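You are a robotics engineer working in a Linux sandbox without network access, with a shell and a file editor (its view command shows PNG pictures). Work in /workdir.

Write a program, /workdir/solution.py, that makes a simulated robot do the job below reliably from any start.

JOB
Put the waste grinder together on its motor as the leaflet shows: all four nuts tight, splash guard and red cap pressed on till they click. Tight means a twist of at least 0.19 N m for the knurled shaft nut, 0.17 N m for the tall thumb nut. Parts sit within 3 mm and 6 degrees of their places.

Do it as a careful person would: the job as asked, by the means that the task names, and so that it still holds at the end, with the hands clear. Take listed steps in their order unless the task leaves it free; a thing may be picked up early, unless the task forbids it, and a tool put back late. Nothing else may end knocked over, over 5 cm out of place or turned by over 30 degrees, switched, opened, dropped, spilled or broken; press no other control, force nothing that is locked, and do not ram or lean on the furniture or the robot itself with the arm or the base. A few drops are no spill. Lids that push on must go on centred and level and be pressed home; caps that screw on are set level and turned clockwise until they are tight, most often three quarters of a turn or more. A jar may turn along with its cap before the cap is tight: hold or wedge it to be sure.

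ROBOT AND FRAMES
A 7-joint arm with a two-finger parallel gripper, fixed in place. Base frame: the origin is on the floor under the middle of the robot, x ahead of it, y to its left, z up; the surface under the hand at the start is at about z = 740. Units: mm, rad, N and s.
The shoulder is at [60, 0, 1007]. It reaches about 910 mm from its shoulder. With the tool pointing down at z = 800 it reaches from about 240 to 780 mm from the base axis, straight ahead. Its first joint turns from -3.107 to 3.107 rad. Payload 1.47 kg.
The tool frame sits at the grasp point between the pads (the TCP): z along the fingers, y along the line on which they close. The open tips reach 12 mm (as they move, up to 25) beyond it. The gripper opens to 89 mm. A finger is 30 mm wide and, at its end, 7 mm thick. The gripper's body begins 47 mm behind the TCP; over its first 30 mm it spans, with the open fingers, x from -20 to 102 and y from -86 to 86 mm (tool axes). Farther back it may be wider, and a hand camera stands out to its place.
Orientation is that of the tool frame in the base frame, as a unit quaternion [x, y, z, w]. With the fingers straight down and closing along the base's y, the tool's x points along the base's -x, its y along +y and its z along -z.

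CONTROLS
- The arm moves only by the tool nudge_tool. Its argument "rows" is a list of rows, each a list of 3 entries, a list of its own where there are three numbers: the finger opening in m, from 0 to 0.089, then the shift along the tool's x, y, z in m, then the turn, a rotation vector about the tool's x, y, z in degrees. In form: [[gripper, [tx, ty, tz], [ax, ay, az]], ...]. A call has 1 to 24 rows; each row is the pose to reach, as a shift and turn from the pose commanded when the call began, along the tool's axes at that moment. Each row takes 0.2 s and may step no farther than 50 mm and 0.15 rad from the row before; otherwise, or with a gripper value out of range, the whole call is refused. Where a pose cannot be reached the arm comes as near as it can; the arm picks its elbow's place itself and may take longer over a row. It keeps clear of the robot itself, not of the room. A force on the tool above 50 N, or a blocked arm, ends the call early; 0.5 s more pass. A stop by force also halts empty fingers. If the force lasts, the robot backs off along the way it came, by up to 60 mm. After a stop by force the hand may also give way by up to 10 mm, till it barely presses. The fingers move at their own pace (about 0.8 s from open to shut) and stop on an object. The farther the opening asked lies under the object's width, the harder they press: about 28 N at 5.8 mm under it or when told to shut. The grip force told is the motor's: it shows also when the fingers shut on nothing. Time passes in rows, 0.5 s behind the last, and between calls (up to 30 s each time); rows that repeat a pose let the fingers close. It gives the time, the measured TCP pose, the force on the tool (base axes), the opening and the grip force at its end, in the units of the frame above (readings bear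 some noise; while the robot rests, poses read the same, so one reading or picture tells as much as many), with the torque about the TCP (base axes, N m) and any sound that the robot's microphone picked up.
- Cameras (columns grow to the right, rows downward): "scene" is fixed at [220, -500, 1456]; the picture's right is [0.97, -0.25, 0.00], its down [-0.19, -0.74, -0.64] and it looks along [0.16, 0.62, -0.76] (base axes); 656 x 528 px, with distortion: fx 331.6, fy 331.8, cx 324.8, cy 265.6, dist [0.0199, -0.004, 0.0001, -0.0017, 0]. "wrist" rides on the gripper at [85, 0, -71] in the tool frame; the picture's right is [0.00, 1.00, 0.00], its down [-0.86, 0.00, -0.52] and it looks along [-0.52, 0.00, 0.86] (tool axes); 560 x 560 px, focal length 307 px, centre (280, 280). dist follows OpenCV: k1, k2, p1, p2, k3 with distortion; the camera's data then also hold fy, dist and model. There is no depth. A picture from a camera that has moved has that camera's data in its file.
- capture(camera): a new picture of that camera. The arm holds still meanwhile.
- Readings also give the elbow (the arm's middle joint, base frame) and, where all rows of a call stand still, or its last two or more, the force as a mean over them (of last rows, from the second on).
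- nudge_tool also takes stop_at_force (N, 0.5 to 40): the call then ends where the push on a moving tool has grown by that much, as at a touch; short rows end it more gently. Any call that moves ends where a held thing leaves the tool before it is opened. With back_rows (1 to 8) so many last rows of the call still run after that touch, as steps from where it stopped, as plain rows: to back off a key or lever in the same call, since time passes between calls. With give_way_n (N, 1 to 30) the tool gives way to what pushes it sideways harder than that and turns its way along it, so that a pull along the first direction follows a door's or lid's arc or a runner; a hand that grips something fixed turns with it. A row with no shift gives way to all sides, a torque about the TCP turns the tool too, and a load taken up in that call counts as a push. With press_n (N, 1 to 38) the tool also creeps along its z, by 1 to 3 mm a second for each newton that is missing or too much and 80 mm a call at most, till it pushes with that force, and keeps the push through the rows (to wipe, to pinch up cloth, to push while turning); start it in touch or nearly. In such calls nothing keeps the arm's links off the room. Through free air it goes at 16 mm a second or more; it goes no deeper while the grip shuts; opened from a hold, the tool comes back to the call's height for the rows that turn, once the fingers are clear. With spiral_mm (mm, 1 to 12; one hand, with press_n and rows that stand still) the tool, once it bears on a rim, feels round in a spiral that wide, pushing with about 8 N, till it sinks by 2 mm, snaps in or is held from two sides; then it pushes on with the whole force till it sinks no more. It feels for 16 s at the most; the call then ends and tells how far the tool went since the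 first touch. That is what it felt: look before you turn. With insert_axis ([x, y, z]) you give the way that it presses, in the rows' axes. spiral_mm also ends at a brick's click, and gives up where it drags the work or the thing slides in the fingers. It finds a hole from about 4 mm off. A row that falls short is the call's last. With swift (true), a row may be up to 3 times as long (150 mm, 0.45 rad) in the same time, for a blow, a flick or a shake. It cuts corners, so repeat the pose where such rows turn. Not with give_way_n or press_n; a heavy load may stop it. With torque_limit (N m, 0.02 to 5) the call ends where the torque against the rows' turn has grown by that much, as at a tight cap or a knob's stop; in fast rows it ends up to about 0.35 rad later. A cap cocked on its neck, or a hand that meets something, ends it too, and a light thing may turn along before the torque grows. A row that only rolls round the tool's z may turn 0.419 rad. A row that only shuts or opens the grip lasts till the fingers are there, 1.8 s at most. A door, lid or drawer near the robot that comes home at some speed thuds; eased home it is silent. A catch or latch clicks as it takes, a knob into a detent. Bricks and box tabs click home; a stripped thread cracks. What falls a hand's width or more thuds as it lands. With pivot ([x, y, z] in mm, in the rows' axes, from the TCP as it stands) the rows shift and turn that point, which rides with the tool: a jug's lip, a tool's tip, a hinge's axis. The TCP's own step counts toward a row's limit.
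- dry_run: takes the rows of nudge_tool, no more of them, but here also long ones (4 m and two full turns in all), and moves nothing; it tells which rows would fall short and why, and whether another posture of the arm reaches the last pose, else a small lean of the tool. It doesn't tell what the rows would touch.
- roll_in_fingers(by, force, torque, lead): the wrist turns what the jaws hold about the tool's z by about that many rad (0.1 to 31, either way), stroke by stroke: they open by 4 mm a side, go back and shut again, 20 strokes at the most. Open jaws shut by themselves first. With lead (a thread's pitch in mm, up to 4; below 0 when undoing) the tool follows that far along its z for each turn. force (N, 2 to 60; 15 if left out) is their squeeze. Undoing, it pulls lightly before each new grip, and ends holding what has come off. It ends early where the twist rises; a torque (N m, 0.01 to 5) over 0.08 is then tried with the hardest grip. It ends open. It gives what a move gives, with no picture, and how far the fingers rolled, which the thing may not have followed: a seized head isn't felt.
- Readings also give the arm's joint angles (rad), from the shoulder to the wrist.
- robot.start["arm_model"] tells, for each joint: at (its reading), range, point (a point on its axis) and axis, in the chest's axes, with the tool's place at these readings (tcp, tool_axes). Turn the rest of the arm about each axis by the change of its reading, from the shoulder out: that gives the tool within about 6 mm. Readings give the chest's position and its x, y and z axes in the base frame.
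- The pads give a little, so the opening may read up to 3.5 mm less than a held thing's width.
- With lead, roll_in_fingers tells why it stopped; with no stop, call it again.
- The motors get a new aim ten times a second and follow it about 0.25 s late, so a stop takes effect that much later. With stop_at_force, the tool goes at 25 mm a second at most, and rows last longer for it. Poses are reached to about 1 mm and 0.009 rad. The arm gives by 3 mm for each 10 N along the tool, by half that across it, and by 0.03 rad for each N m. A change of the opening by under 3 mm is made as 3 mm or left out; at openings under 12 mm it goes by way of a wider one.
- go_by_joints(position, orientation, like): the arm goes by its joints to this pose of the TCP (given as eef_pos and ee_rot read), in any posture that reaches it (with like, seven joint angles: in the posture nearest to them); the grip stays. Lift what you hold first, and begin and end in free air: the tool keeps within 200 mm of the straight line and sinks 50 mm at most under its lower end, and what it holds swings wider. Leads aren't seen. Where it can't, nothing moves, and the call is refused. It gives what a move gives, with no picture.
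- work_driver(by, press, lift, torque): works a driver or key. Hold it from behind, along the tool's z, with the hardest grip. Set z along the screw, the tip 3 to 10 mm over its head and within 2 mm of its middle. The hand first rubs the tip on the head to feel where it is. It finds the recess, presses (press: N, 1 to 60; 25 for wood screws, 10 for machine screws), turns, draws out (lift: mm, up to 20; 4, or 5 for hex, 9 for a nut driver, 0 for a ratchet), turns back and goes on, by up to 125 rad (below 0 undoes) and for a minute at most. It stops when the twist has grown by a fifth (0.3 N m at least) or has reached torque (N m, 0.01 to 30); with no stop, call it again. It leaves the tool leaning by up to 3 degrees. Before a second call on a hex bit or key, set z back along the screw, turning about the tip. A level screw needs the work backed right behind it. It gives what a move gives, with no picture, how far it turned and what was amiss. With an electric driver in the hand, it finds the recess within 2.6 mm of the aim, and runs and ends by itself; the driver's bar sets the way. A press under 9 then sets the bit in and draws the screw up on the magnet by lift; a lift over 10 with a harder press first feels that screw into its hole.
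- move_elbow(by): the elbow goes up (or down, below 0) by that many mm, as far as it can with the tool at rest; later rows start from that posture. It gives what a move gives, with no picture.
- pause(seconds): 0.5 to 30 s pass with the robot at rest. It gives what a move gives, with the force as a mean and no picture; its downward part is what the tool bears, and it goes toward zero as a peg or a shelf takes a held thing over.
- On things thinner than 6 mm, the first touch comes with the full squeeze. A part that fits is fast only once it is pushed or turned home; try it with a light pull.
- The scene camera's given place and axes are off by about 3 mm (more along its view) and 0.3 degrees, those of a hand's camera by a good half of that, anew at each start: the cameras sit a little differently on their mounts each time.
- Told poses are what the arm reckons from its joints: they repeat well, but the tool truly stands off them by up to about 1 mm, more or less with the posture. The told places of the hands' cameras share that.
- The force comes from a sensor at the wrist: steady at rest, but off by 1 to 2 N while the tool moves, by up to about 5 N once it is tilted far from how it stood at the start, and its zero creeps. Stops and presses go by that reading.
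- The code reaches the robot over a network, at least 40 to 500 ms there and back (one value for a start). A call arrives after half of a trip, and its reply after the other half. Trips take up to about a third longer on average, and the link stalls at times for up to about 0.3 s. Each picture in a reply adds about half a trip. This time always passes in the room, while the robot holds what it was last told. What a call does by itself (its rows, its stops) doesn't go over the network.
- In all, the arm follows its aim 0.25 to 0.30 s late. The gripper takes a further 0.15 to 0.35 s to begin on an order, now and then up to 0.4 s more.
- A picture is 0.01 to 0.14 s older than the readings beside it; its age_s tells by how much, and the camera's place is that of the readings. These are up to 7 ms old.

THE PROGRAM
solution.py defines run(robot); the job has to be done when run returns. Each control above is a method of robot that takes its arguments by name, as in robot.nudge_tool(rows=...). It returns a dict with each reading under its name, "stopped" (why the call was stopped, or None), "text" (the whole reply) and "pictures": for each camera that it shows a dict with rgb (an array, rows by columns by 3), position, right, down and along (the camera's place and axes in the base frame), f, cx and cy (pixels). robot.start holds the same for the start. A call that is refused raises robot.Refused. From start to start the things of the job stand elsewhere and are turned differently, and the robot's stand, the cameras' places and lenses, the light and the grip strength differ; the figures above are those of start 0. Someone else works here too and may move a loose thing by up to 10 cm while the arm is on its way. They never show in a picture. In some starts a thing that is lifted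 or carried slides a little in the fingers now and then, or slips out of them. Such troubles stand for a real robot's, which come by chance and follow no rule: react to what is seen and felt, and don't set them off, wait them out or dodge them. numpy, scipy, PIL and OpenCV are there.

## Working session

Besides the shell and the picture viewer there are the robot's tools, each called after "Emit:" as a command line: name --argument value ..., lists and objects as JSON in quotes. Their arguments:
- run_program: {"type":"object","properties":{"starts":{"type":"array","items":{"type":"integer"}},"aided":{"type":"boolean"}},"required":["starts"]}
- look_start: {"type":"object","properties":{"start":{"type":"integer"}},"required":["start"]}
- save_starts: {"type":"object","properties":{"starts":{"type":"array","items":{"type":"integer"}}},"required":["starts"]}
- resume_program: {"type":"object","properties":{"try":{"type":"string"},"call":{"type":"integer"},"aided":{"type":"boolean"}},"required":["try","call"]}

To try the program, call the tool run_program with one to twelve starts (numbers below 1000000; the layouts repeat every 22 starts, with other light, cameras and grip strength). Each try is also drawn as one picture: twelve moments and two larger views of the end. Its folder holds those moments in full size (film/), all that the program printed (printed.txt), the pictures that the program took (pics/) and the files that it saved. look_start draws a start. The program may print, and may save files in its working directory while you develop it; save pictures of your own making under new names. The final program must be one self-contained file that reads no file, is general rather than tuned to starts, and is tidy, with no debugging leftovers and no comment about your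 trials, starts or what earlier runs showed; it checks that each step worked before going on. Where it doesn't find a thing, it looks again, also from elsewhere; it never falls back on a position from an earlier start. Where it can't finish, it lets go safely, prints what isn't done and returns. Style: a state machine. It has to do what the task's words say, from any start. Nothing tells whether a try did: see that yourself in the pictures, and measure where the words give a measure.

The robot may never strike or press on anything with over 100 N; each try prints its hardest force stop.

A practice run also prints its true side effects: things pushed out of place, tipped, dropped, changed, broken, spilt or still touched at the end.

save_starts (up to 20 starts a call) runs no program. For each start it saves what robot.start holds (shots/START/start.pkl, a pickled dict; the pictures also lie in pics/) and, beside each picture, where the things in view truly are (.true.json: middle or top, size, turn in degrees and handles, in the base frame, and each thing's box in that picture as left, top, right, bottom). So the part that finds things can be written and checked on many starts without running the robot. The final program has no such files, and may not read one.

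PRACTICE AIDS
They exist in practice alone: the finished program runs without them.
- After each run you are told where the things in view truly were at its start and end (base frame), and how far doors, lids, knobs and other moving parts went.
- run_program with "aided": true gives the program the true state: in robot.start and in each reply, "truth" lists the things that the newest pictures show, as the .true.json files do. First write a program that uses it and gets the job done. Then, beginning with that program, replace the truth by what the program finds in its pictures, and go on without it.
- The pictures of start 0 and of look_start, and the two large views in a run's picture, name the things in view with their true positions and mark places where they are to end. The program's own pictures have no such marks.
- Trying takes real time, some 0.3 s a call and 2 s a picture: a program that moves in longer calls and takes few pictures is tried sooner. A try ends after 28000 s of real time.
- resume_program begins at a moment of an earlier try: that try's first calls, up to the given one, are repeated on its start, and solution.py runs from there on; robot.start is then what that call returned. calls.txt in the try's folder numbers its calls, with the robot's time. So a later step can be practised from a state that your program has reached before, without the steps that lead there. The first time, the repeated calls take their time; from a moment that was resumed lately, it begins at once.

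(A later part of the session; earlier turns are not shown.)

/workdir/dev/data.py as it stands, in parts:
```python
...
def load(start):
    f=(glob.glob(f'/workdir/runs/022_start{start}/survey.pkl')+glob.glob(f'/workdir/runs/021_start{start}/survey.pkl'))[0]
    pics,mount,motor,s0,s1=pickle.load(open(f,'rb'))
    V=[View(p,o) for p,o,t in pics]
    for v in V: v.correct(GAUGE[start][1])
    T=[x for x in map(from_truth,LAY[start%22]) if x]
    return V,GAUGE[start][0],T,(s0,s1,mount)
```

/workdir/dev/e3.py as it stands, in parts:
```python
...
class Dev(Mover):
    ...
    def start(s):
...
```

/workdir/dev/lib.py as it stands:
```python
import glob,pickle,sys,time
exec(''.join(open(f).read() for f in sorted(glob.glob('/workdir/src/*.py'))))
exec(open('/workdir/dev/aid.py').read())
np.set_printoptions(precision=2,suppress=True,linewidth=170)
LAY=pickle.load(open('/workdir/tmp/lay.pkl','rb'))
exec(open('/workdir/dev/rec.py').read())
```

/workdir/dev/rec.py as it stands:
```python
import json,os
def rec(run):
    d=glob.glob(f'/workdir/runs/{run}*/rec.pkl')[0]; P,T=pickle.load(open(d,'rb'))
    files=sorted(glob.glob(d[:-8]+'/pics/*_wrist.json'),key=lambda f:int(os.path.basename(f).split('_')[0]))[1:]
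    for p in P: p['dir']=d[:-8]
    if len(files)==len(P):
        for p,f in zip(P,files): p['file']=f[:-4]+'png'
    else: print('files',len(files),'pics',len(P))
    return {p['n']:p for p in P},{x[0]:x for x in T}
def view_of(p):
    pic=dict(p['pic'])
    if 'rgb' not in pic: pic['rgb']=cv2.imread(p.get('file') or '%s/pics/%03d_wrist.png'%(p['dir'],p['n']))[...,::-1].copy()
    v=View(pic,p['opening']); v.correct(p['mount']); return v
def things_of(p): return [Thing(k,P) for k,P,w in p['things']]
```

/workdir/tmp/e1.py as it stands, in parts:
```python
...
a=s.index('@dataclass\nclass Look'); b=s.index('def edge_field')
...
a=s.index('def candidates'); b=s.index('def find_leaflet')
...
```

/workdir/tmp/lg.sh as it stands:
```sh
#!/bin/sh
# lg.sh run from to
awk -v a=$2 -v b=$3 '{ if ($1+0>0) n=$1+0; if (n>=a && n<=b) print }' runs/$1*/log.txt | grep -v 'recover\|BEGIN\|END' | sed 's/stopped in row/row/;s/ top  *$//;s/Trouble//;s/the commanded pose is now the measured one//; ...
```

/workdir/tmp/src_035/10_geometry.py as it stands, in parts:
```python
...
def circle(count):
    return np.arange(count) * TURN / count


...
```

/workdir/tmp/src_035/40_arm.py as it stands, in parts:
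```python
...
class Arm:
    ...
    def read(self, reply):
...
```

View /workdir/runs/035_start119/film/00_0s.png

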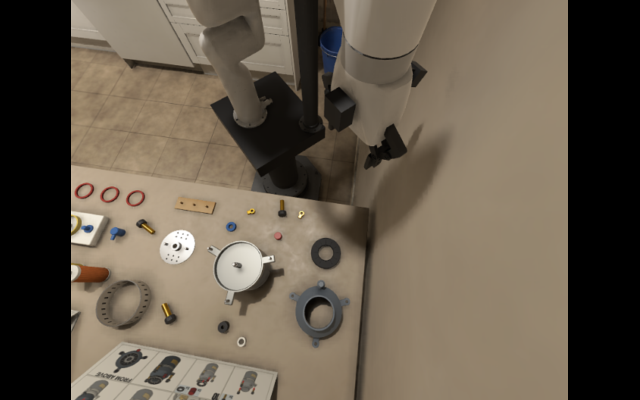

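```bash
cd /workdir && ls shots/36 shots/36/pics; python3 - <<'EOF'
exec(open('/workdir/dev/lib.py').read())
import cv2
from PIL import Image
ims=[]
for st in (36,76,78,34,49,64):
    s=pickle.load(open(f'shots/{st}/start.pkl','rb')); p=s['pictures']['scene']
    im=np.ascontiguousarray(p['rgb']).copy()
    R=np.array([p['right'],p['down'],p['along']]); 
    def pr(X):
        c=(np.array(X,float)-p['position'])@R.T
        K=np.array([[p['f'],0,p['cx']],[0,p.get('fy',p['f']),p['cy']],[0,0,1]])
        return cv2.projectPoints(c,np.zeros(3),np.zeros(3),K,np.array(p['dist'],float))[0][:,0]
    for (x,y,col) in ((60,0,(0,255,0)),(-90,120,(255,0,0))):
        for u in pr([(x,y,z) for z in range(740,1400,40)]): cv2.circle(im,(int(u[0]),int(u[1])),2,col,-1)
    ims.append(im)
Image.fromarray(np.vstack([np.hstack(ims[:3]),np.hstack(ims[3:])])).save('tmp/a.png')
EOF
```

```text
shots/36:
pics
start.pkl

shots/36/pics:
000_scene.json
000_scene.png
000_scene.true.json
000_wrist.json
000_wrist.png
000_wrist.true.json
```

View /workdir/tmp/a.png

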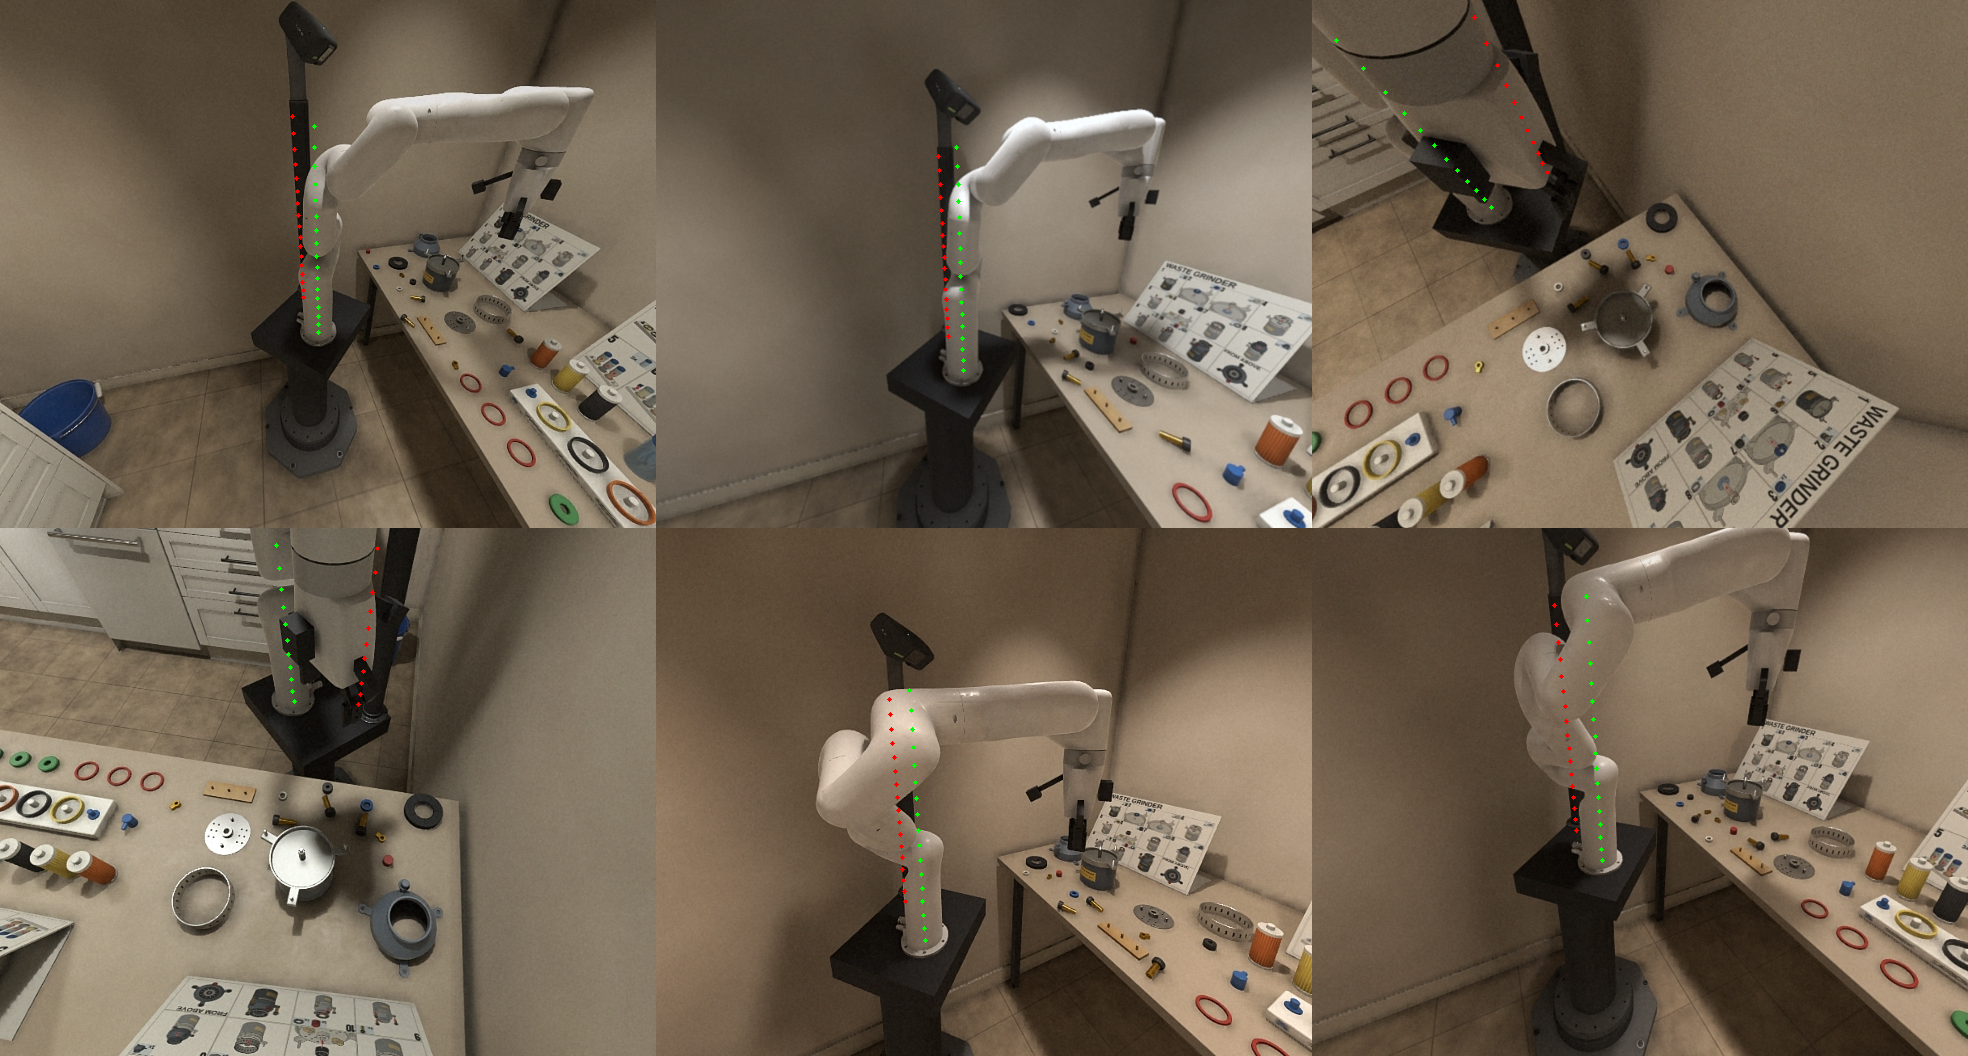

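```bash
cd /workdir && cat > tmp/z2.py <<'EOF'
exec(open('/workdir/dev/lib.py').read())
import cv2
from PIL import Image
from scipy.optimize import least_squares
def cam(st):
    s=pickle.load(open(f'shots/{st}/start.pkl','rb')); return s['pictures']['scene']
def pr(p,X):
    R=np.array([p['right'],p['down'],p['along']]); c=(np.array(X,float).reshape(-1,3)-p['position'])@R.T
    K=np.array([[p['f'],0,p['cx']],[0,p.get('fy',p['f']),p['cy']],[0,0,1]])
    return cv2.projectPoints(c,np.zeros(3),np.zeros(3),K,np.array(p['dist'],float))[0][:,0]
obs=[(36,(299,110)),(76,(946-656,160)),(34,(375,715-528)),(34,(397,570-528)),(64,(1556-1312,610-528)),(78,(1515-1312,40))]
def res(v):
    return np.concatenate([pr(cam(st),(v[0],v[1],z))[0]-u for (st,u),z in zip(obs,v[2:])])
r=least_squares(res,[-90,150]+[1300,1300,760,1100,1400,1200]); print(r.x,r.fun)
obs2=[(36,(307,33)),(76,(952-656,97)),(49,(903-656,640-528))]
r2=least_squares(lambda v:np.concatenate([pr(cam(st),v)[0]-u for st,u in obs2]),[-50,150,1600]); print(r2.x,r2.fun)
x,y=r.x[:2]; ims=[]
for st,box in ((36,(220,0,400,180)),(76,(220,40,400,220)),(34,(300,0,520,220)),(49,(170,60,350,240))):
    p=cam(st); im=cv2.resize(np.ascontiguousarray(p['rgb']),None,fx=3,fy=3,interpolation=cv2.INTER_CUBIC)
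    im=(255*(im/255.)**.6).astype(np.uint8)
    for z in range(800,1800,100):
        P=pr(p,[(x+30*math.cos(a),y+30*math.sin(a),z) for a in circle(24)])*3+1
        cv2.polylines(im,[P.astype(np.int32)],True,(255,0,0) if z!=1500 else (0,255,0),1)
    im=im[box[1]*3:box[3]*3,box[0]*3:box[2]*3]; ims.append(cv2.resize(im,(480,480)))
Image.fromarray(np.hstack(ims)).save('tmp/a.png')
EOF
python3 tmp/z2.py
```

```text
[-107.47  167.14 1390.01 1374.37  729.25 1117.25 1376.   1101.67] [-1.46  0.08 -2.46  0.12 -1.84 -0.33  2.02  0.36  3.48 -0.34 -0.53  0.2 ]
[ -84.31  193.5  1548.17] [ 0.49 -0.02 -0.16  0.34 -0.39 -0.3 ]
```

View /workdir/tmp/a.png

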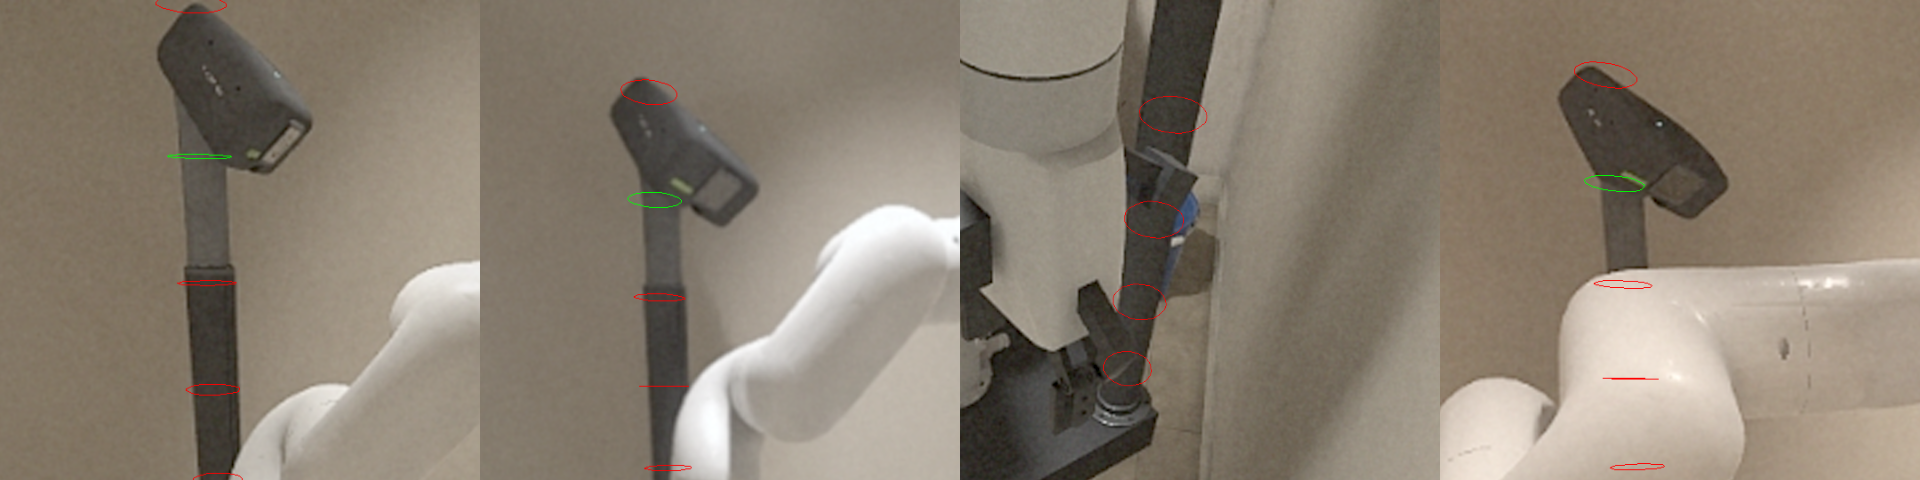

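```bash
cd /workdir && python3 - <<'EOF'
from PIL import Image
import glob
fs=[sorted(glob.glob(f'runs/{r}/film/*.png'))[0] for r in ('033_start103','034_start30','035_start113','035_start109','035_start116','033_start102')]
ims=[Image.open(f).convert('RGB').crop((70,0,570,400)) for f in fs]
o=Image.new('RGB',(1500,800))
for i,im in enumerate(ims): o.paste(im,(500*(i%3),400*(i//3)))
o.save('tmp/a.png')
EOF
grep -n -m6 -A3 "REFUSED" runs/033_start103/log.txt | cut -c1-220; grep -m3 -B3 -A6 "REFUSED" runs/034_start36/log.txt | cut -c1-220; grep -l "robot's body" runs/0[23]*/log.txt | wc -l; grep -c "robot's body" runs/0[23]*/log.txt | grep -v ':0'
```

```text
3:      > REFUSED 16 go_by_joints it found no way there; nothing moved
4-      > elbow 18 [-0.92 -0.33] [-0.92 -0.33]
5-      > 18 out of reach, approached as far as the arm can: row 1
6-      > elbow 20 [-0.96 -0.34] [-0.95 -0.34]
 120 grip     open 25.3 sq 27.4  
      > elbow 125 [0.79 2.27] [0.79 2.27]
      > 125 out of reach, approached as far as the arm can: row 1
      > REFUSED 126 go_by_joints it found no way there; nothing moved
      > elbow 127 [0.47 1.57] [0.43 1.56]
      > 127 out of reach, approached as far as the arm can: row 1
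      > elbow 129 [0.36 1.57] [0.36 1.57]
      > 129 out of reach, approached as far as the arm can: row 1
      > 130 out of reach, approached as far as the arm can: row 15 (row 15: the arm would meet the robot's body; short by 4.0 mm and 0.035 rad)
      > elbow 131 [0.67 2.19] [0.67 2.19]
9
runs/029_start58/log.txt:4
runs/030_start58/log.txt:3
runs/031_start73/log.txt:1
runs/032_start31/log.txt:2
runs/033_start102/log.txt:4
runs/033_start104/log.txt:5
runs/034_start31/log.txt:4
runs/034_start36/log.txt:1
runs/035_start119/log.txt:53
```

View /workdir/tmp/a.png

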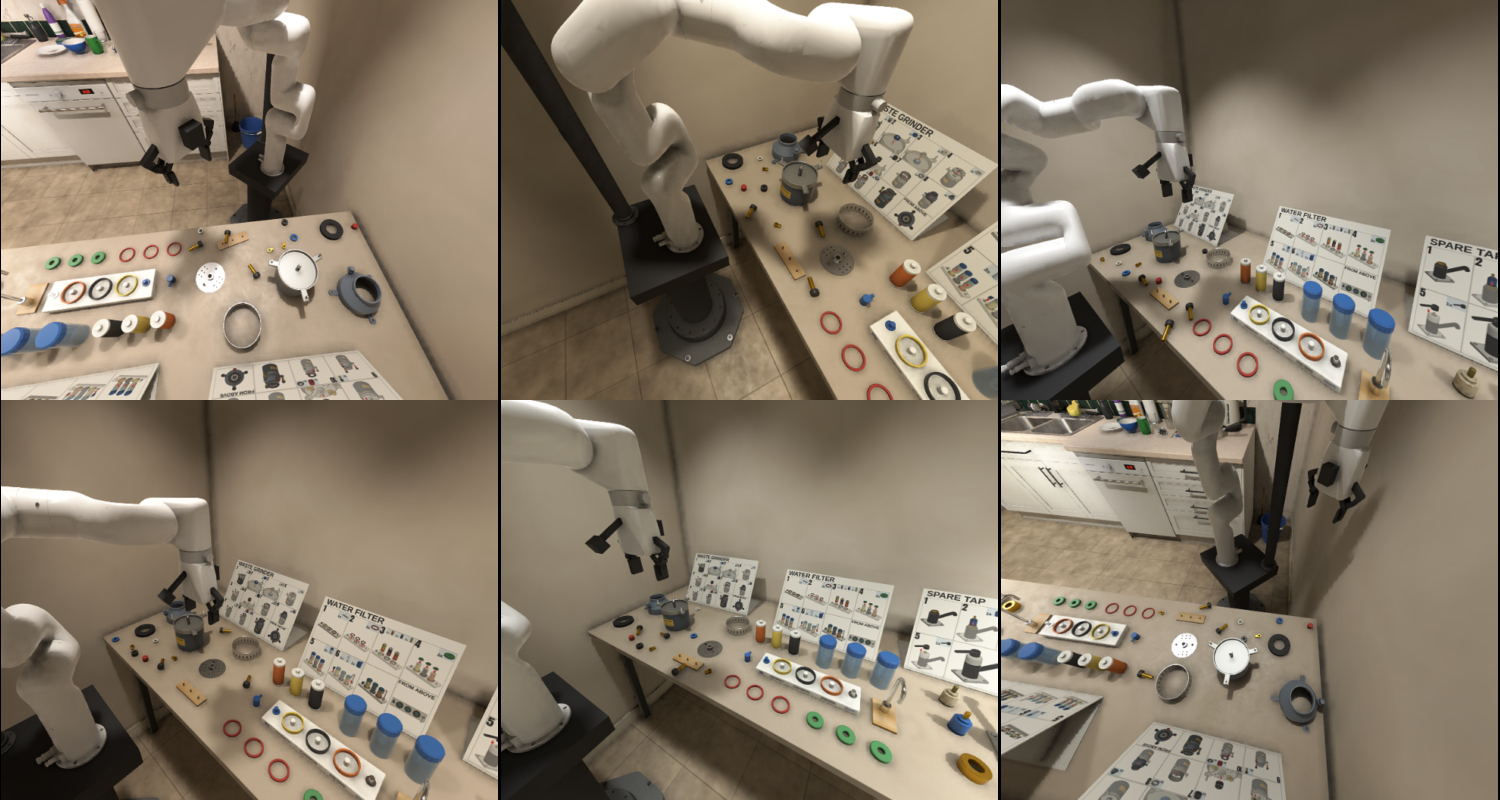

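```bash
cd /workdir && cat > tmp/z3.py <<'EOF'
exec(open('/workdir/tmp/z2.py').read().split('obs=')[0])
ims=[]
for st in (15,37,9,16,51,27,61,79):
    p=cam(st); im=np.ascontiguousarray(p['rgb']); im=(255*(im/255.)**.6).astype(np.uint8)
    for z in range(740,1700,100):
        P=pr(p,[(-107+28*math.cos(a),167+28*math.sin(a),z) for a in circle(24)])
        cv2.polylines(im,[P.astype(np.int32)],True,(255,0,0),1)
    ims.append(cv2.resize(im,(492,396),interpolation=cv2.INTER_AREA))
Image.fromarray(np.vstack([np.hstack(ims[:4]),np.hstack(ims[4:])])).save('tmp/a.png')
EOF
python3 tmp/z3.py; tmp/lg.sh 033_start103 10 30 | cut -c1-200; sed -n 14,24p runs/033_start103/calls.txt
```

```text
 16 survey hop61 pla65 rin50 gua62 hol58 thu66L thu64 thu60 sea69 cap76 sha62 spa73 lug67 lug60 lack [] (36s)
14 37.1 s go_by_joints
15 37.4 s capture
16 43.8 s nudge_tool
17 47.9 s nudge_tool
18 49.0 s move_elbow
19 50.0 s nudge_tool
20 51.2 s move_elbow
21 51.5 s capture
22 53.8 s go_by_joints
23 54.0 s capture
24 55.4 s go_by_joints/workdir/tmp/z3.py:7: RuntimeWarning: invalid value encountered in cast
  cv2.polylines(im,[P.astype(np.int32)],True,(255,0,0),1)
```

View /workdir/tmp/a.png

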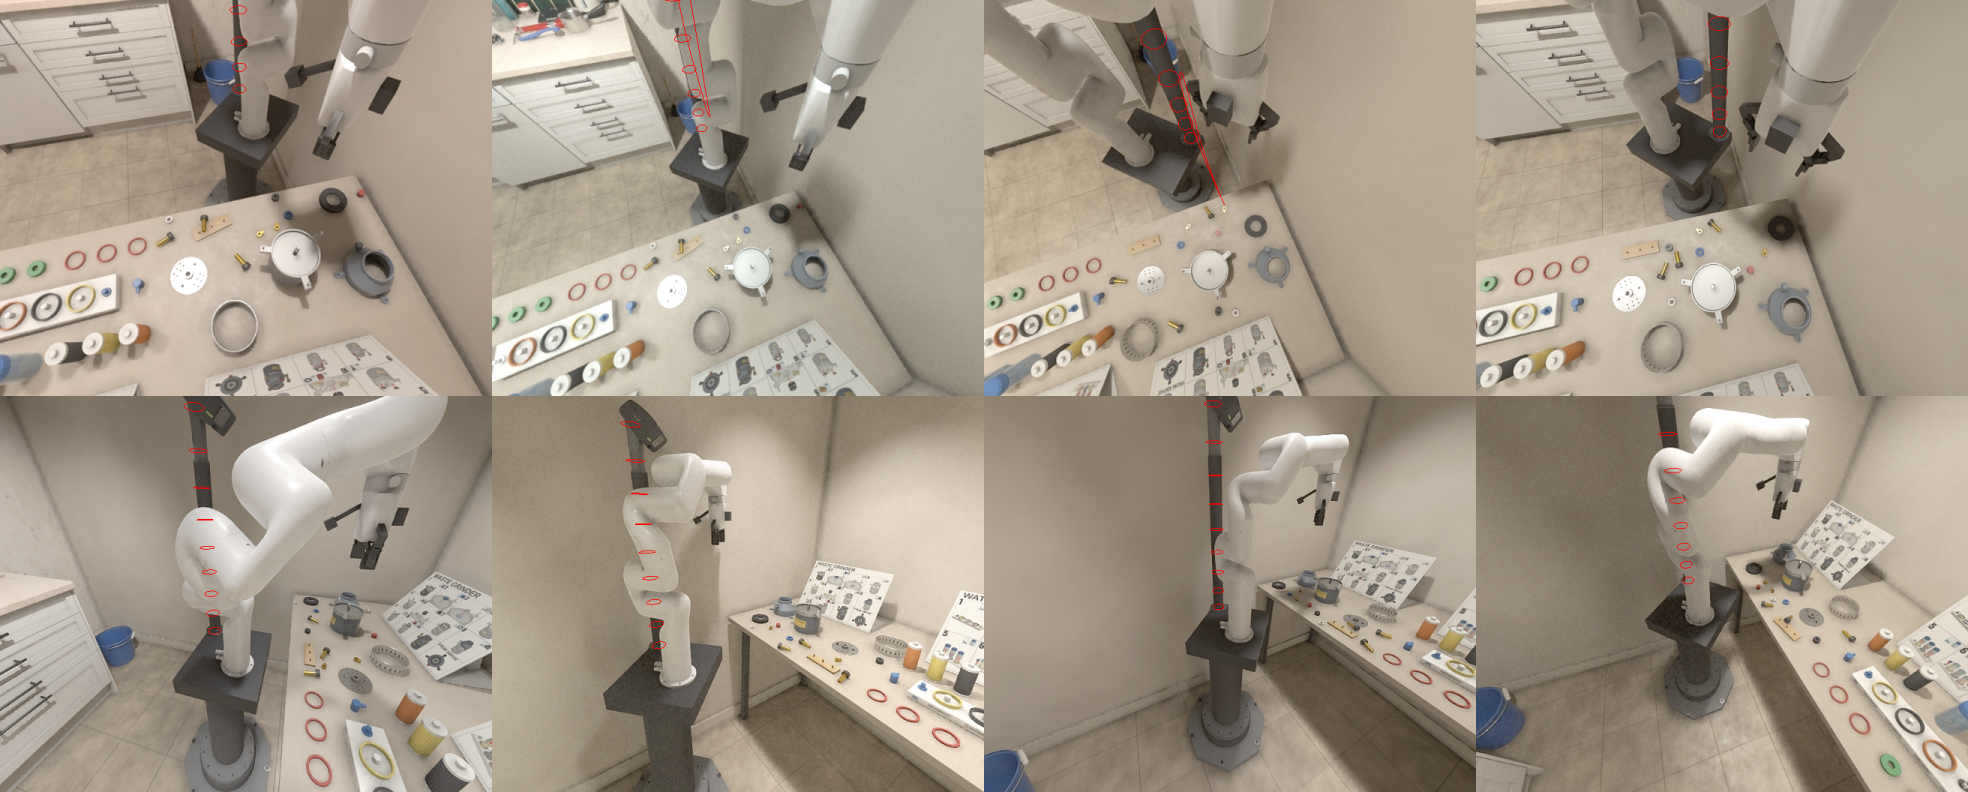

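```bash
cd /workdir && cat src/10_geometry.py | sed -n 1,201p; tmp/lg.sh 035_start119 105 420 | grep -v "elbow\|out of reach" | cut -c1-170 | head -70
```

```text
"""Puts the waste grinder together on its motor, in the order of its leaflet.

Lengths are in mm and angles in rad. A pose is a 4 x 4 matrix; most helpers take stacks of them.
The bench frame sits under the motor's axis, with x toward the rear stud and z up.
"""
import math
from dataclasses import dataclass, field, replace
from functools import cached_property
from itertools import islice

import cv2
import numpy as np
from scipy.spatial.transform import Rotation

TABLE = 740.0
TURN = 2 * math.pi


class Trouble(Exception):
    """A step did not work; the state machine looks again and goes on from what it sees."""


# ---------------------------------------------------------------- poses

def unit(v):
    v = np.asarray(v, float)
    return v / np.maximum(np.linalg.norm(v, axis=-1, keepdims=True), 1e-9)


def wrap(angle):
    return (angle + math.pi) % TURN - math.pi


def shift(x=0.0, y=0.0, z=0.0):
    x, y, z = np.broadcast_arrays(x, y, z)
    pose = np.tile(np.eye(4), x.shape + (1, 1))
    pose[..., :3, 3] = np.stack([x, y, z], -1)
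    return pose


def about(axis, angle):
    angle = np.asarray(angle, float)
    i, j = (axis + 1) % 3, (axis + 2) % 3
    pose = np.tile(np.eye(4), angle.shape + (1, 1))
    pose[..., i, i] = pose[..., j, j] = np.cos(angle)
    pose[..., j, i] = np.sin(angle)
    pose[..., i, j] = -np.sin(angle)
    return pose


def rx(angle):
    return about(0, angle)


def ry(angle):
    return about(1, angle)


def rz(angle):
    return about(2, angle)


def inv(pose):
    return np.linalg.inv(pose)


def twist(step):
    """The pose for three shifts and a rotation vector."""
    pose = shift(*step[:3])
    pose[:3, :3] = Rotation.from_rotvec(step[3:]).as_matrix()
    return pose


def untwist(pose):
    return np.r_[pose[:3, 3], Rotation.from_matrix(pose[:3, :3]).as_rotvec()]


def apply(pose, points):
    """Points (n x 3) moved by a pose or by each of a stack of poses."""
    return points @ np.swapaxes(pose[..., :3, :3], -1, -2) + pose[..., None, :3, 3]


def heading_of(pose):
    return math.atan2(pose[1, 0], pose[0, 0])


def tilt_of(pose):
    return math.acos(np.clip(pose[2, 2], -1, 1))


def apart(a, b):
    """Level distance between two poses."""
    return float(np.linalg.norm(a[:2, 3] - b[:2, 3]))


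def circle(count):
    return np.arange(count) * TURN / count


def turned(tools, centre, angle):
    """The tool poses, turned clockwise about the plumb line through `centre`."""
    foot = shift(*np.moveaxis(centre, -1, 0))
    return foot @ rz(-np.asarray(angle)) @ inv(foot) @ tools


def facing(heading, lean=0.0):
    """The tool with its camera toward `heading`, and its fingers leaning that way from straight down."""
    return rz(heading) @ ry(-np.asarray(lean)) @ rx(math.pi)


# ---------------------------------------------------------------- solids

class Tube:
    """An upright cylinder or cone, with or without a bore."""

    def __init__(self, radius, low, high, bore=0.0, x=0.0, y=0.0, top=None):
        self.radius, self.low, self.high, self.bore = radius, low, high, bore
        self.top = radius if top is None else top
        self.foot = np.array([x, y, 0.0])
        self.middle = np.array([x, y, (low + high) / 2])
        self.size = math.hypot(radius, (high - low) / 2)

    def radius_at(self, z):
        return self.radius + (self.top - self.radius) * (z - self.low) / (self.high - self.low)

    def distance(self, points):
        r = np.hypot(points[..., 0] - self.foot[0], points[..., 1] - self.foot[1])
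        z = points[..., 2]
        slope = math.cos(math.atan2(self.top - self.radius, self.high - self.low))
        side = (r - self.radius_at(np.clip(z, self.low, self.high))) * slope
        if self.bore:
            side = np.maximum(side, self.bore - r)
        end = np.maximum(self.low - z, z - self.high)
        return np.hypot(np.maximum(side, 0), np.maximum(end, 0)) + np.minimum(np.maximum(side, end), 0)

    def edges(self, eye):
        """Points and tangents on the rims, and on the contour as seen from `eye`."""
        rims = [(self.radius, self.low), (self.top, self.high)]
        if self.bore:
            rims += [(self.bore, self.low), (self.bore, self.high)]
        points, tangents = [], []
        for radius, z in rims:
            a = circle(int(np.clip(radius * 3, 12, 100)))
            points.append(self.foot + np.stack([radius * np.cos(a), radius * np.sin(a), z + 0 * a], 1))
            tangents.append(np.stack([-np.sin(a), np.cos(a), 0 * a], 1))
        ray = eye - self.foot
        graze = self.radius_at(ray[2]) / max(math.hypot(ray[0], ray[1]), 1e-6)
        count = int((self.high - self.low) / 2.5)
        if abs(graze) < 1 and count:
            along = (np.arange(count)[:, None] + 0.5) / count
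            for side in (1, -1):
                a = math.atan2(ray[1], ray[0]) + side * math.acos(graze)
                out = np.array([math.cos(a), math.sin(a), 0])
                line = out * (self.top - self.radius) + [0, 0, self.high - self.low]
                points.append(self.foot + out * self.radius + [0, 0, self.low] + along * line)
                tangents.append(np.tile(unit(line), (count, 1)))
        return np.vstack(points), np.vstack(tangents)


class Bar:
    """A box between the given x, y and z limits of its own frame."""

    def __init__(self, xs, ys, zs, frame=np.eye(4)):
        self.low, self.high = np.array([xs, ys, zs], float).T
        self.frame, self.back = frame, inv(frame)
        self.middle = apply(frame, (self.low + self.high)[None] / 2)[0]
        self.size = np.linalg.norm(self.high - self.low) / 2

    def distance(self, points):
        local = points @ self.back[:3, :3].T + self.back[:3, 3]
        out = np.maximum(self.low - local, local - self.high)
        return np.linalg.norm(np.maximum(out, 0), axis=-1) + np.minimum(out.max(-1), 0)

    def edges(self, eye):
        points, tangents = [], []
        span = self.high - self.low
        for axis in range(3):
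            count = int(min(span[axis] / 2, 30))
            for corner in ((0, 0), (0, 1), (1, 0), (1, 1)):
                share = np.zeros((count, 3))
                share[:, axis] = (np.arange(count) + 1) / (count + 1)
                share[:, [(axis + 1) % 3, (axis + 2) % 3]] = corner
                points.append(self.low + share * span)
                tangents.append(np.tile(self.frame[:3, axis], (count, 1)))
        return apply(self.frame, np.vstack(points)), np.vstack(tangents)


class Dots:
    """Round marks on a level face; they show in pictures and are in nothing's way."""

    def __init__(self, radius, xs, ys, z):
        self.radius, self.spots = radius, np.array([(x, y, z) for x in xs for y in ys], float)
        self.middle, self.size = self.spots.mean(0), 0.0

    def distance(self, points):
        return np.full(points.shape[:-1], np.inf)

    def edges(self, eye):
        out = rz(circle(max(8, int(3 * self.radius))))[:, :3, 0]
        tangents = np.tile(np.cross([0, 0, 1], out), (len(self.spots), 1))
        return (self.spots[:, None] + self.radius * out).reshape(-1, 3), tangents
 > 106 the forearm leant on something, up to 28 N | row 1: the arm was blocked; 
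 > REFUSED 107 go_by_joints it found no way there; nothing moved
 106 find_motor TROUBLE ('stopped on the way: row 3: the arm was blocked; ') open 88.8 sq 0.0 F [-0.6 1.4 -0.3]
 > 108 the forearm leant on something, up to 38 N | row 1: the arm was blocked (forearm on something outside); 
 > REFUSED 109 go_by_joints it found no way there; nothing moved
 108 find_motor TROUBLE ('stopped on the way: row 2: the arm was blocked; ') open 88.8 sq 0.1 F [0.3 0.1 -0.1]
 > 110 the forearm leant on something, up to 41 N | row 1: the arm was blocked (forearm on something outside); 
 > REFUSED 111 go_by_joints it found no way there; nothing moved
 110 find_motor TROUBLE ('stopped on the way: row 2: the arm was blocked (forearm on something outside); ') open 88.8 sq 0.0 F [-0.1 0.1 -0.2]
 > 112 the forearm leant on something, up to 58 N | row 1: the arm was blocked (forearm on something outside); 
 > REFUSED 113 go_by_joints it found no way there; nothing moved
 > 113 the forearm leant on something, up to 48 N | row 1: the arm was blocked (forearm on something outside); 
 112 find_motor TROUBLE ('stopped on the way: row 1: the arm was blocked (forearm on something outside); ') open 88.8 sq 0.0 F [0.2 0 0.1]
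 > 114 the forearm leant on something, up to 58 N | row 1: the arm was blocked (forearm on something outside); 
 > REFUSED 115 go_by_joints it found no way there; nothing moved
 114 find_motor TROUBLE ('stopped on the way: row 3: the arm was blocked; ') open 88.8 sq 0.1 F [0 0.1 -0.4]
 > 116 the forearm leant on something, up to 56 N | row 1: the arm was blocked (forearm on something outside); 
 > REFUSED 117 go_by_joints it found no way there; nothing moved
 116 find_motor TROUBLE ('stopped on the way: row 2: the arm was blocked; ') open 88.8 sq 0.0 F [0.2 -0.1 -0.5]
 > 118 the forearm leant on something, up to 55 N | row 1: the arm was blocked (forearm on something outside); 
 > REFUSED 119 go_by_joints it found no way there; nothing moved
 118 find_motor TROUBLE ('stopped on the way: row 2: the arm was blocked; ') open 88.8 sq 0.1 F [-0.1 0.2 0.1]
 > 120 the forearm leant on something, up to 55 N | row 1: the arm was blocked (forearm on something outside); 
 > REFUSED 121 go_by_joints it found no way there; nothing moved
 120 find_motor TROUBLE ('stopped on the way: row 2: the arm was blocked; ') open 88.8 sq 0.1 F [0 0.2 -0.1]
 > 122 the forearm leant on something, up to 52 N | row 1: the arm was blocked (forearm on something outside); 
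 > REFUSED 123 go_by_joints it found no way there; nothing moved
 122 find_motor TROUBLE ('stopped on the way: row 2: the arm was blocked; ') open 88.8 sq 0.1 F [0.2 0.1 0 ]
 > 124 the forearm leant on something, up to 59 N | row 1: the arm was blocked (forearm on something outside); 
 > REFUSED 125 go_by_joints it found no way there; nothing moved
 124 find_motor TROUBLE ('stopped on the way: row 1: the arm was blocked (forearm on something outside); ') open 88.8 sq 0.1 F [-0.1 0 -0.2]
 > 126 the forearm leant on something, up to 35 N | row 1: the arm was blocked (forearm on something outside); 
 > REFUSED 127 go_by_joints it found no way there; nothing moved
 > REFUSED 136 go_by_joints it found no way there; nothing moved
 > REFUSED 144 go_by_joints it found no way there; nothing moved
 > REFUSED 155 go_by_joints it found no way there; nothing moved
 126 find_motor 0.66 [348.2 489.9 740. 0 0 45. ] [-0.1 -0.7 -2. -0.4 0 0. ] ERR[-0.4 0.4 -0.0] yaw0.0 (7s)
 motor 0.70 fits 1 [0 0. 0] 1s
 173 survey hop73 pla75 rin59 gua71 hol73 thu72 thu69 thu65 sea86 cap71 sha76 spa76 lug72 lug71 lack [] (32s)
 191 plan == seal -> motor cost 5.8 lean 0 j7 0.6 
 191 approach 0.70/96 off 2.4 ERR[0.9 0.2 0.5]
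 196 grip open 28.4 sq 8.0 
 204 align ERR[-0.2 0.5 -0.4] tilt1 | base 0.62/591 [0.1 -0.2 -0.1] ERR[-0.1 0.3 -0.0] yaw-0.0 
 206 seat n1 over -0.5 dxy [0.3 0.2] F [0.3 0.2 0.4] 
 209 check 0.77/76 [0 -0.1 0 ] ERR[0.2 0.0 0.5] 
 210 plan == spacer -> motor cost 6.9 lean 8 j7 -0.6 
 210 approach 0.79/82 off 2.3 ERR[-0.0 0.6 -0.0]
 216 grip open 21.6 sq 27.5 
 225 align ERR[-0.5 0.1 -0.6] | base 0.66/552 [0.3 -0.1 0 ] ERR[-0.0 0.5 0.0] yaw0.0 
 227 seat n1 over -0.3 dxy [0.7 0 ] F [0.3 0.2 0.4] 
 230 check 0.85/59 [0.8 0.2 0 ] ERR[-0.7 -0.0 -0.0] 
 231 plan == plate -> motor cost 4.8 lean 0 j7 -0.9 
 231 approach 0.75/308 off 0.0 ERR[-0.6 0.2 0.1] yaw-0.3
 237 grip open 25.2 sq 27.6 
 246 align ERR[-0.6 0.4 -0.7] yaw-0.0 | base 0.59/382 [0.4 -0.2 0.2] ERR[0.0 0.5 -0.0] yaw0.3 
 248 seat n1 over -0.2 dxy [0.1 -0.4] F [-0.2 -0.1 -1.8] 
 251 check 0.75/305 [0.3 -0.8 -0.1] ERR[-0.9 0.1 0.2] yaw-0.1 
 252 plan == lug -> plate cost 8.5 lean 0 j7 1.4 
 252 approach 0.73/86 off 2.3 ERR[-0.3 -0.5 -0.5] yaw-0.9
 258 grip open 16.0 sq 28.0 
 268 align ERR[-0.2 0.6 -0.4] yaw-1.1 | base 0.64/184 [0.8 -0.4 -0.1] ERR[-1.3 0.9 0.2] yaw-0.2 
 270 seat n1 over -0.7 dxy [-0.2 -0.6] F [0.2 -0.3 1.3] 
 273 check 0.71/72 [-0.3 -0.8 2. ] ERR[-0.8 -0.2 0.5] yaw-1.2 
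 274 plan == lug -> plate cost 8.7 lean 0 j7 0.9 
 274 approach 0.73/86 off 2.0 ERR[-0.7 -0.1 -0.5] yaw-0.1
 280 grip open 16.0 sq 27.8 
 289 align ERR[-1.0 -0.2 -0.2] tilt2 yaw-6.1 | base 0.70/168 [-1.7 0.3 -1.3] ERR[-0.2 -0.5 0.2] yaw-0.5 
 291 seat n1 over -1.4 dxy [-0.4 0.7] F [-0.1 -0.1 1. ] 
 294 check 0.75/76 [0.3 -0.7 4.8] ERR[-0.0 -0.3 0.5] yaw-5.5 
 295 plan == lug -> plate cost 15.1 lean 0 j7 -1.5 
```

```bash
cd /workdir && cat src/50_plan.py
```

```text
# ---------------------------------------------------------------- planning grips

@dataclass
class Hold:
    """How a kind is gripped: the pads meet it at `level`, `aside` from its axis, and reach `bite` lower.

    The fingers come down `gap` wider than its `width`, rolled by `roll` round its axis, plumb or on a `slant`,
    and go to the opening `shut`. It stays true in them if they lean by `lean` at most; it may be `play` narrower.
    """
    width: float
    level: float
    bite: float
    gap: float = 16.0
    aside: float = 0.0
    shut: float = 0.0
    roll: float = 0.0
    slant: bool = False
    lean: float = 1.0
    play: float = 4.0
    cost: float = 0.0


HOLDS = {
    "seal": Hold(29, 5.5, 3.5, shut=25.5), "spacer": Hold(22, 6, 4), "plate": Hold(26, 11.5, 5, 12),
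    "lug": Hold(16, 6.5, 4.5, 14), "shaft nut": Hold(25.6, 10, 6), "ring": Hold(5, 39, 13, 17, 54.5, lean=0.15),
    "hopper": Hold(79, 75, 6.5, 10), "thumb nut": Hold(25, 48, 5), "guard": Hold(29, 9, 6, 14, 30.5),
    "cap": Hold(22, 12, 6.5),
}
LYING_HOLDS = [Hold(25, 46.8, 9.5)] + [Hold(25, 46.8, 5, 11, roll=roll) for roll in (0, 0.26, -0.26)]
NUT_BY_SHANK = Hold(14, 24, 4.5, cost=4)
NUT_BY_ENDS = Hold(53.6, 26.8, 7, 12, cost=6)
LUG_BY_ENDS = Hold(24.6, 6.5, 4.5, 14, 4.3, cost=3)
LUG_ANYHOW = Hold(26, 6.5, 4.5, 16, play=14, cost=10)
GUARD_PRESS = Hold(70, 14.7, 0.01, 0)
LEANS = np.radians([0, 8, -8, 16, -16, 23, -23, 30, -30, 38])
ALL_LEANS = np.radians(np.arange(-46, 61, 2))
TURNING_LEANS = np.radians([28, -28, 36, -36, 44, -44, 52, 60])
RISES = np.array([0, 8, 17, 27, 40, 55, 75, 100, 125, 150, 175, 200, 230])
RELEASE_GAP = 10.0
COSTLY = 32.0


def ways_to_hold(thing, thorough):
    """Each hold for the thing, with the headings, side steps and leans at which it applies."""
    hold, along, across = HOLDS[thing.kind], thing.heading + circle(2), thing.heading + TURN / 4
    leans = ALL_LEANS if thorough else LEANS[np.abs(LEANS) < hold.lean]
    if thing.overturned:
        tube = thing.solids[0]
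        height = (thing.pose @ shift(z=tube.high / 2))[2, 3] - TABLE
        hold = replace(hold, width=min(hold.width, 2 * tube.radius), level=tube.high / 2, bite=min(7, height - 1.2))
        headings = circle(12) if thing.inverted and thing.kind in ROUND else along
        return [(hold, headings, [0], each) for each in (TURNING_LEANS, leans)]
    if thing.lying:
        ways = [(hold, along, [0], leans) for hold in LYING_HOLDS]
        return ways + [(NUT_BY_SHANK, along, [0], leans), (NUT_BY_ENDS, across + circle(2), [0], leans)] * thorough
    if thing.kind == "lug":
        ways = [(hold, along, [0], leans), (LUG_BY_ENDS, [across], [-LUG_BY_ENDS.aside], leans),
                (LUG_BY_ENDS, [across + math.pi], [LUG_BY_ENDS.aside], leans)]
        return ways + [(LUG_ANYHOW, circle(36), [-3, 0, 3], leans)] * thorough
    if thorough:
        return [(replace(hold, gap=10, slant=slant, cost=3 * slant), circle(180), {hold.aside, -hold.aside}, leans)
                for slant in (False, True)]
    return [(hold, thing.heading + circle(24), {hold.aside, -hold.aside}, leans)]


def grips(thing, hold, headings, asides, leans):
    """Tool poses that take the thing, upright or leaning on a corner of the pads."""
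    heading, lean, aside = (each.ravel() for each in np.meshgrid(headings, leans, list(asides)))
    slope, side = np.tan(np.abs(lean)) + 1e-9, np.where(lean < 0, -1, 1)
    behind = (np.minimum(30 * np.cos(lean), hold.bite / slope) - hold.bite * slope) / 2
    corner = shift(*(thing.pose @ shift(z=hold.level))[:3, 3]) @ rz(heading) @ shift(-side * behind, aside, -hold.bite)
    tools = corner @ facing(0, lean) @ shift(15 * side, 0, -tip_reach(hold.width))
    return thing.pose @ rz(hold.roll) @ inv(thing.pose) @ tools


def distrust(tools, mishaps):
    """The cost of being like the tool poses at which something went wrong."""
    cost = np.zeros(tools.shape[:-2])
    for mishap in mishaps:
        step = inv(mishap) @ tools
        near = np.linalg.norm(step[..., :3, 3], axis=-1) < 30
        cost += 6 * near * step[..., 1, 1] ** 20 * (1 + step[..., 2, 2] ** 60)
    return cost


def effort(tools, opening, obstacles, straight, sweep=0.0, slant=False):
    """The cost of coming down to each tool pose: infinite where the arm can't, more where it leans or is cramped.

    The last `straight` mm must be plumb, and there must be room to turn by `sweep` either way.
    """
    shape, tools = tools.shape[:-2], tools.reshape(-1, 4, 4)
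    _, first, back = np.unique(np.round(tools[:, :3] * [20, 20, 20, 1]).reshape(-1, 12) + 0.0, True, True, axis=0)
    tools, balls = tools[first], hand_balls(opening)
    joints, wrist, good = posture(tools)
    good &= posture(shift(z=straight) @ tools)[2] & (tools[:, 2, 2] < -0.1)
    lean, roll = np.arccos(np.clip(-tools[:, 2, 2], -1, 1)), np.abs(joints[:, 6])
    stretch = np.exp((np.minimum(np.linalg.norm(wrist, axis=-1), 700) - STRETCH) / 12)
    strain = 4 * lean + stretch + 0.3 * joints[:, 4] ** 2 + 0.1 * roll ** 2 + 6 * (roll > 2.98)
    rough, cost = np.full((2, len(tools)), np.inf)
    rough[good] = strain[good] + cramp(clearances(tools[good], joints[good], balls, obstacles))
    best = np.argsort(rough)[:min(500, np.isfinite(rough).sum())]
    ways = raised(tools[best, None], RISES, slant)
    for angle in (sweep, -sweep) if sweep else ():
        ways = np.concatenate([ways, turned(tools[best], (tools[best] @ shift(z=20))[:, :3, 3], angle)[:, None]], 1)
    way_joints, _, reached = posture(ways)
    smooth = reached.all(1) & np.all(np.abs(way_joints - joints[best, None]) < 1.5, (1, 2))
    cost[best] = np.where(smooth, strain[best] + cramp(clearances(ways, way_joints, balls, obstacles).min(1)), np.inf)
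    return cost[back.ravel()].reshape(shape)


def cramp(rooms):
    """The cost of leaving so little room to the obstacles; the first of them is the table."""
    return np.where(rooms.min(-1) > 1, (8 * np.exp(-np.maximum(rooms[..., 1:], 0) / 4)).sum(-1), np.inf)


# ---------------------------------------------------------------- the leaflet

@dataclass
class Step:
    """A kind's seats in the frame of what it goes `on`; it comes down plumb from `drop` mm above them.

    It first bears `proud` mm over its seat, and is left to rest, screwed to a `twist` (N m) or pressed till it clicks.
    """
    kind: str
    on: str
    seats: np.ndarray
    drop: float
    proud: float = 0.0
    twist: float = 0.0
    clicks: bool = False


ANY_TURN = rz(circle(24))
PLATE_LEAD = 0.05  # The shaft nut takes the plate along a little as it gets tight.
LEAFLET = [
    Step("seal", "motor", shift(z=FLOOR) @ ANY_TURN, 55),
    Step("spacer", "motor", shift(z=112) @ ANY_TURN, 45),
    Step("plate", "motor", shift(z=122) @ rz(TURN / 4 + PLATE_LEAD + circle(2)), 35),
    *[Step("lug", "plate", rz([side]) @ shift(PIN_CIRCLE, 0, 3), 22) for side in circle(2)],
    Step("shaft nut", "motor", shift(z=138) @ ANY_TURN, 22, 7.5, twist=0.19),
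    Step("ring", "motor", shift(z=FLOOR) @ ANY_TURN, 55),
    Step("hopper", "motor", shift(z=[RIM]), 48),
    *[Step("thumb nut", "motor", shift(x, y, 120) @ ANY_TURN, 27, 7.5, twist=0.17) for x, y in STUDS],
    Step("guard", "hopper", shift(z=72.6) @ ANY_TURN, 20, 1.0, clicks=True),
    Step("cap", "hopper", shift(-INLET_CIRCLE, 0, 58.7) @ ANY_TURN, 22, 1.3, clicks=True),
]
STAND_UP = Step("thumb nut", "holder", (PEGS[:, None] @ ANY_TURN).reshape(-1, 4, 4), 24)


@dataclass
class Move:
    """A part's way from where it is to a goal."""
    thing: Thing
    step: Step
    hold: Hold
    tool: np.ndarray
    goal: np.ndarray
    cost: float


def cheapest(moves):
    return min(filter(None, moves), key=lambda move: move.cost, default=None)


def plan_move(thing, step, goals, obstacles, mishaps, extras=0.0):
    """The cheapest grip and goal, of goals that cost `extras` more; None if no grip serves both ends.

    A round part that is upside down is laid on the side that faces away from the hand.
    """
    moves, aside, spins = [], step.on == "table", thing.inverted and thing.kind in ROUND
    for hold, *choices in ways_to_hold(thing, aside):
        tools = grips(thing, hold, *choices)
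        taking = effort(tools, hold.width + hold.gap, obstacles + [thing], 15, slant=hold.slant)
        taking += distrust(tools, mishaps) + hold.cost
        best = [k for k in np.argsort(taking)[:24 if aside else None] if np.isfinite(taking[k])]
        if best:
            grasps = inv(thing.pose) @ tools[best, None]
            spun = goals @ rz(-np.arctan2(grasps[..., 1, 2], grasps[..., 0, 2]) * spins)
            ends = spun @ grasps
            putting = effort(ends, min(hold.width + RELEASE_GAP, 89), obstacles, step.drop, 0.4 * bool(step.twist))
            costs = taking[best, None] + putting + distrust(ends, mishaps) + extras
            grip, goal = np.unravel_index(costs.argmin(), costs.shape)
            moves.append(Move(thing, step, hold, tools[best[grip]], spun[grip, goal], costs[grip, goal]))
    return cheapest(move for move in moves if move.cost < COSTLY)


def rests_for(thing):
    """How the thing may be left on the table, and at what cost.

    An overturned one is turned back by a quarter turn, or so far that it tips the rest of the way, if there is room.
    """
    if not thing.overturned:
        return np.array([LYING if thing.lying else LEVEL]), np.zeros(1)
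    angles = np.linspace(0, TURN / 4, 31)
    poses = np.array([tipped(thing.kind, TURN / 4 * thing.inverted + angle) for angle in angles])
    balance = np.argmax([Thing(thing.kind, pose).bounds[0][2] for pose in poses])
    short, drops = [0, round(0.3 * balance), round(0.6 * balance), -1], np.array([[2.5], [6]])
    return (shift(z=drops) @ poses[short]).reshape(-1, 4, 4), (12 * angles[short] + 0.3 * drops).ravel()


def free_places(thing, bench, obstacles, heading):
    """Roomy places on the table within easy reach, in all turns, and their costs.

    `heading` is the handiest turn; a part that is left overturned needs room for a leaning hand instead.
    """
    size = thing.bounds[1]
    spots = bench @ shift(*(each.ravel() for each in np.meshgrid(np.arange(size - 225, 130, 15), np.arange(-320, 260, 15))))
    points = spots[:, :3, 3]
    room = np.min([other.distance(points + [0, 0, 6]) for other in obstacles], 0) - size
    merit = (np.minimum(room, 40) + 0.3 * np.minimum(np.linalg.norm(points - bench[:3, 3], axis=1), 190)
             - 0.08 * np.abs(np.linalg.norm((points - SHOULDER)[:, :2], axis=1) - 480))
    chosen = [k for k in np.argsort(-merit) if room[k] > 8][:24:6]
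    turns, (rests, costs) = circle(24), rests_for(thing)
    places = shift(*points[chosen].T)[:, None] @ rz(heading + turns)
    unhandy = 4 * np.abs(wrap(turns))[:, None] * (thing.reclining or thing.kind not in ROUND)
    if thing.overturned:
        next_grips = places[:, :, None] @ shift(z=32) @ facing(circle(2), np.radians([-44, 44]))
        awkward = np.minimum(effort(next_grips, 45, obstacles, 15).min(-1, keepdims=True), 14) - 4
        unhandy = np.where(rests[:, 2, 2] < 0.1, awkward, 0.25 * unhandy)
    goals = places[:, :, None] @ rests
    return goals.reshape(-1, 4, 4), (unhandy + costs - 0.1 * merit[chosen, None, None]).ravel()
```

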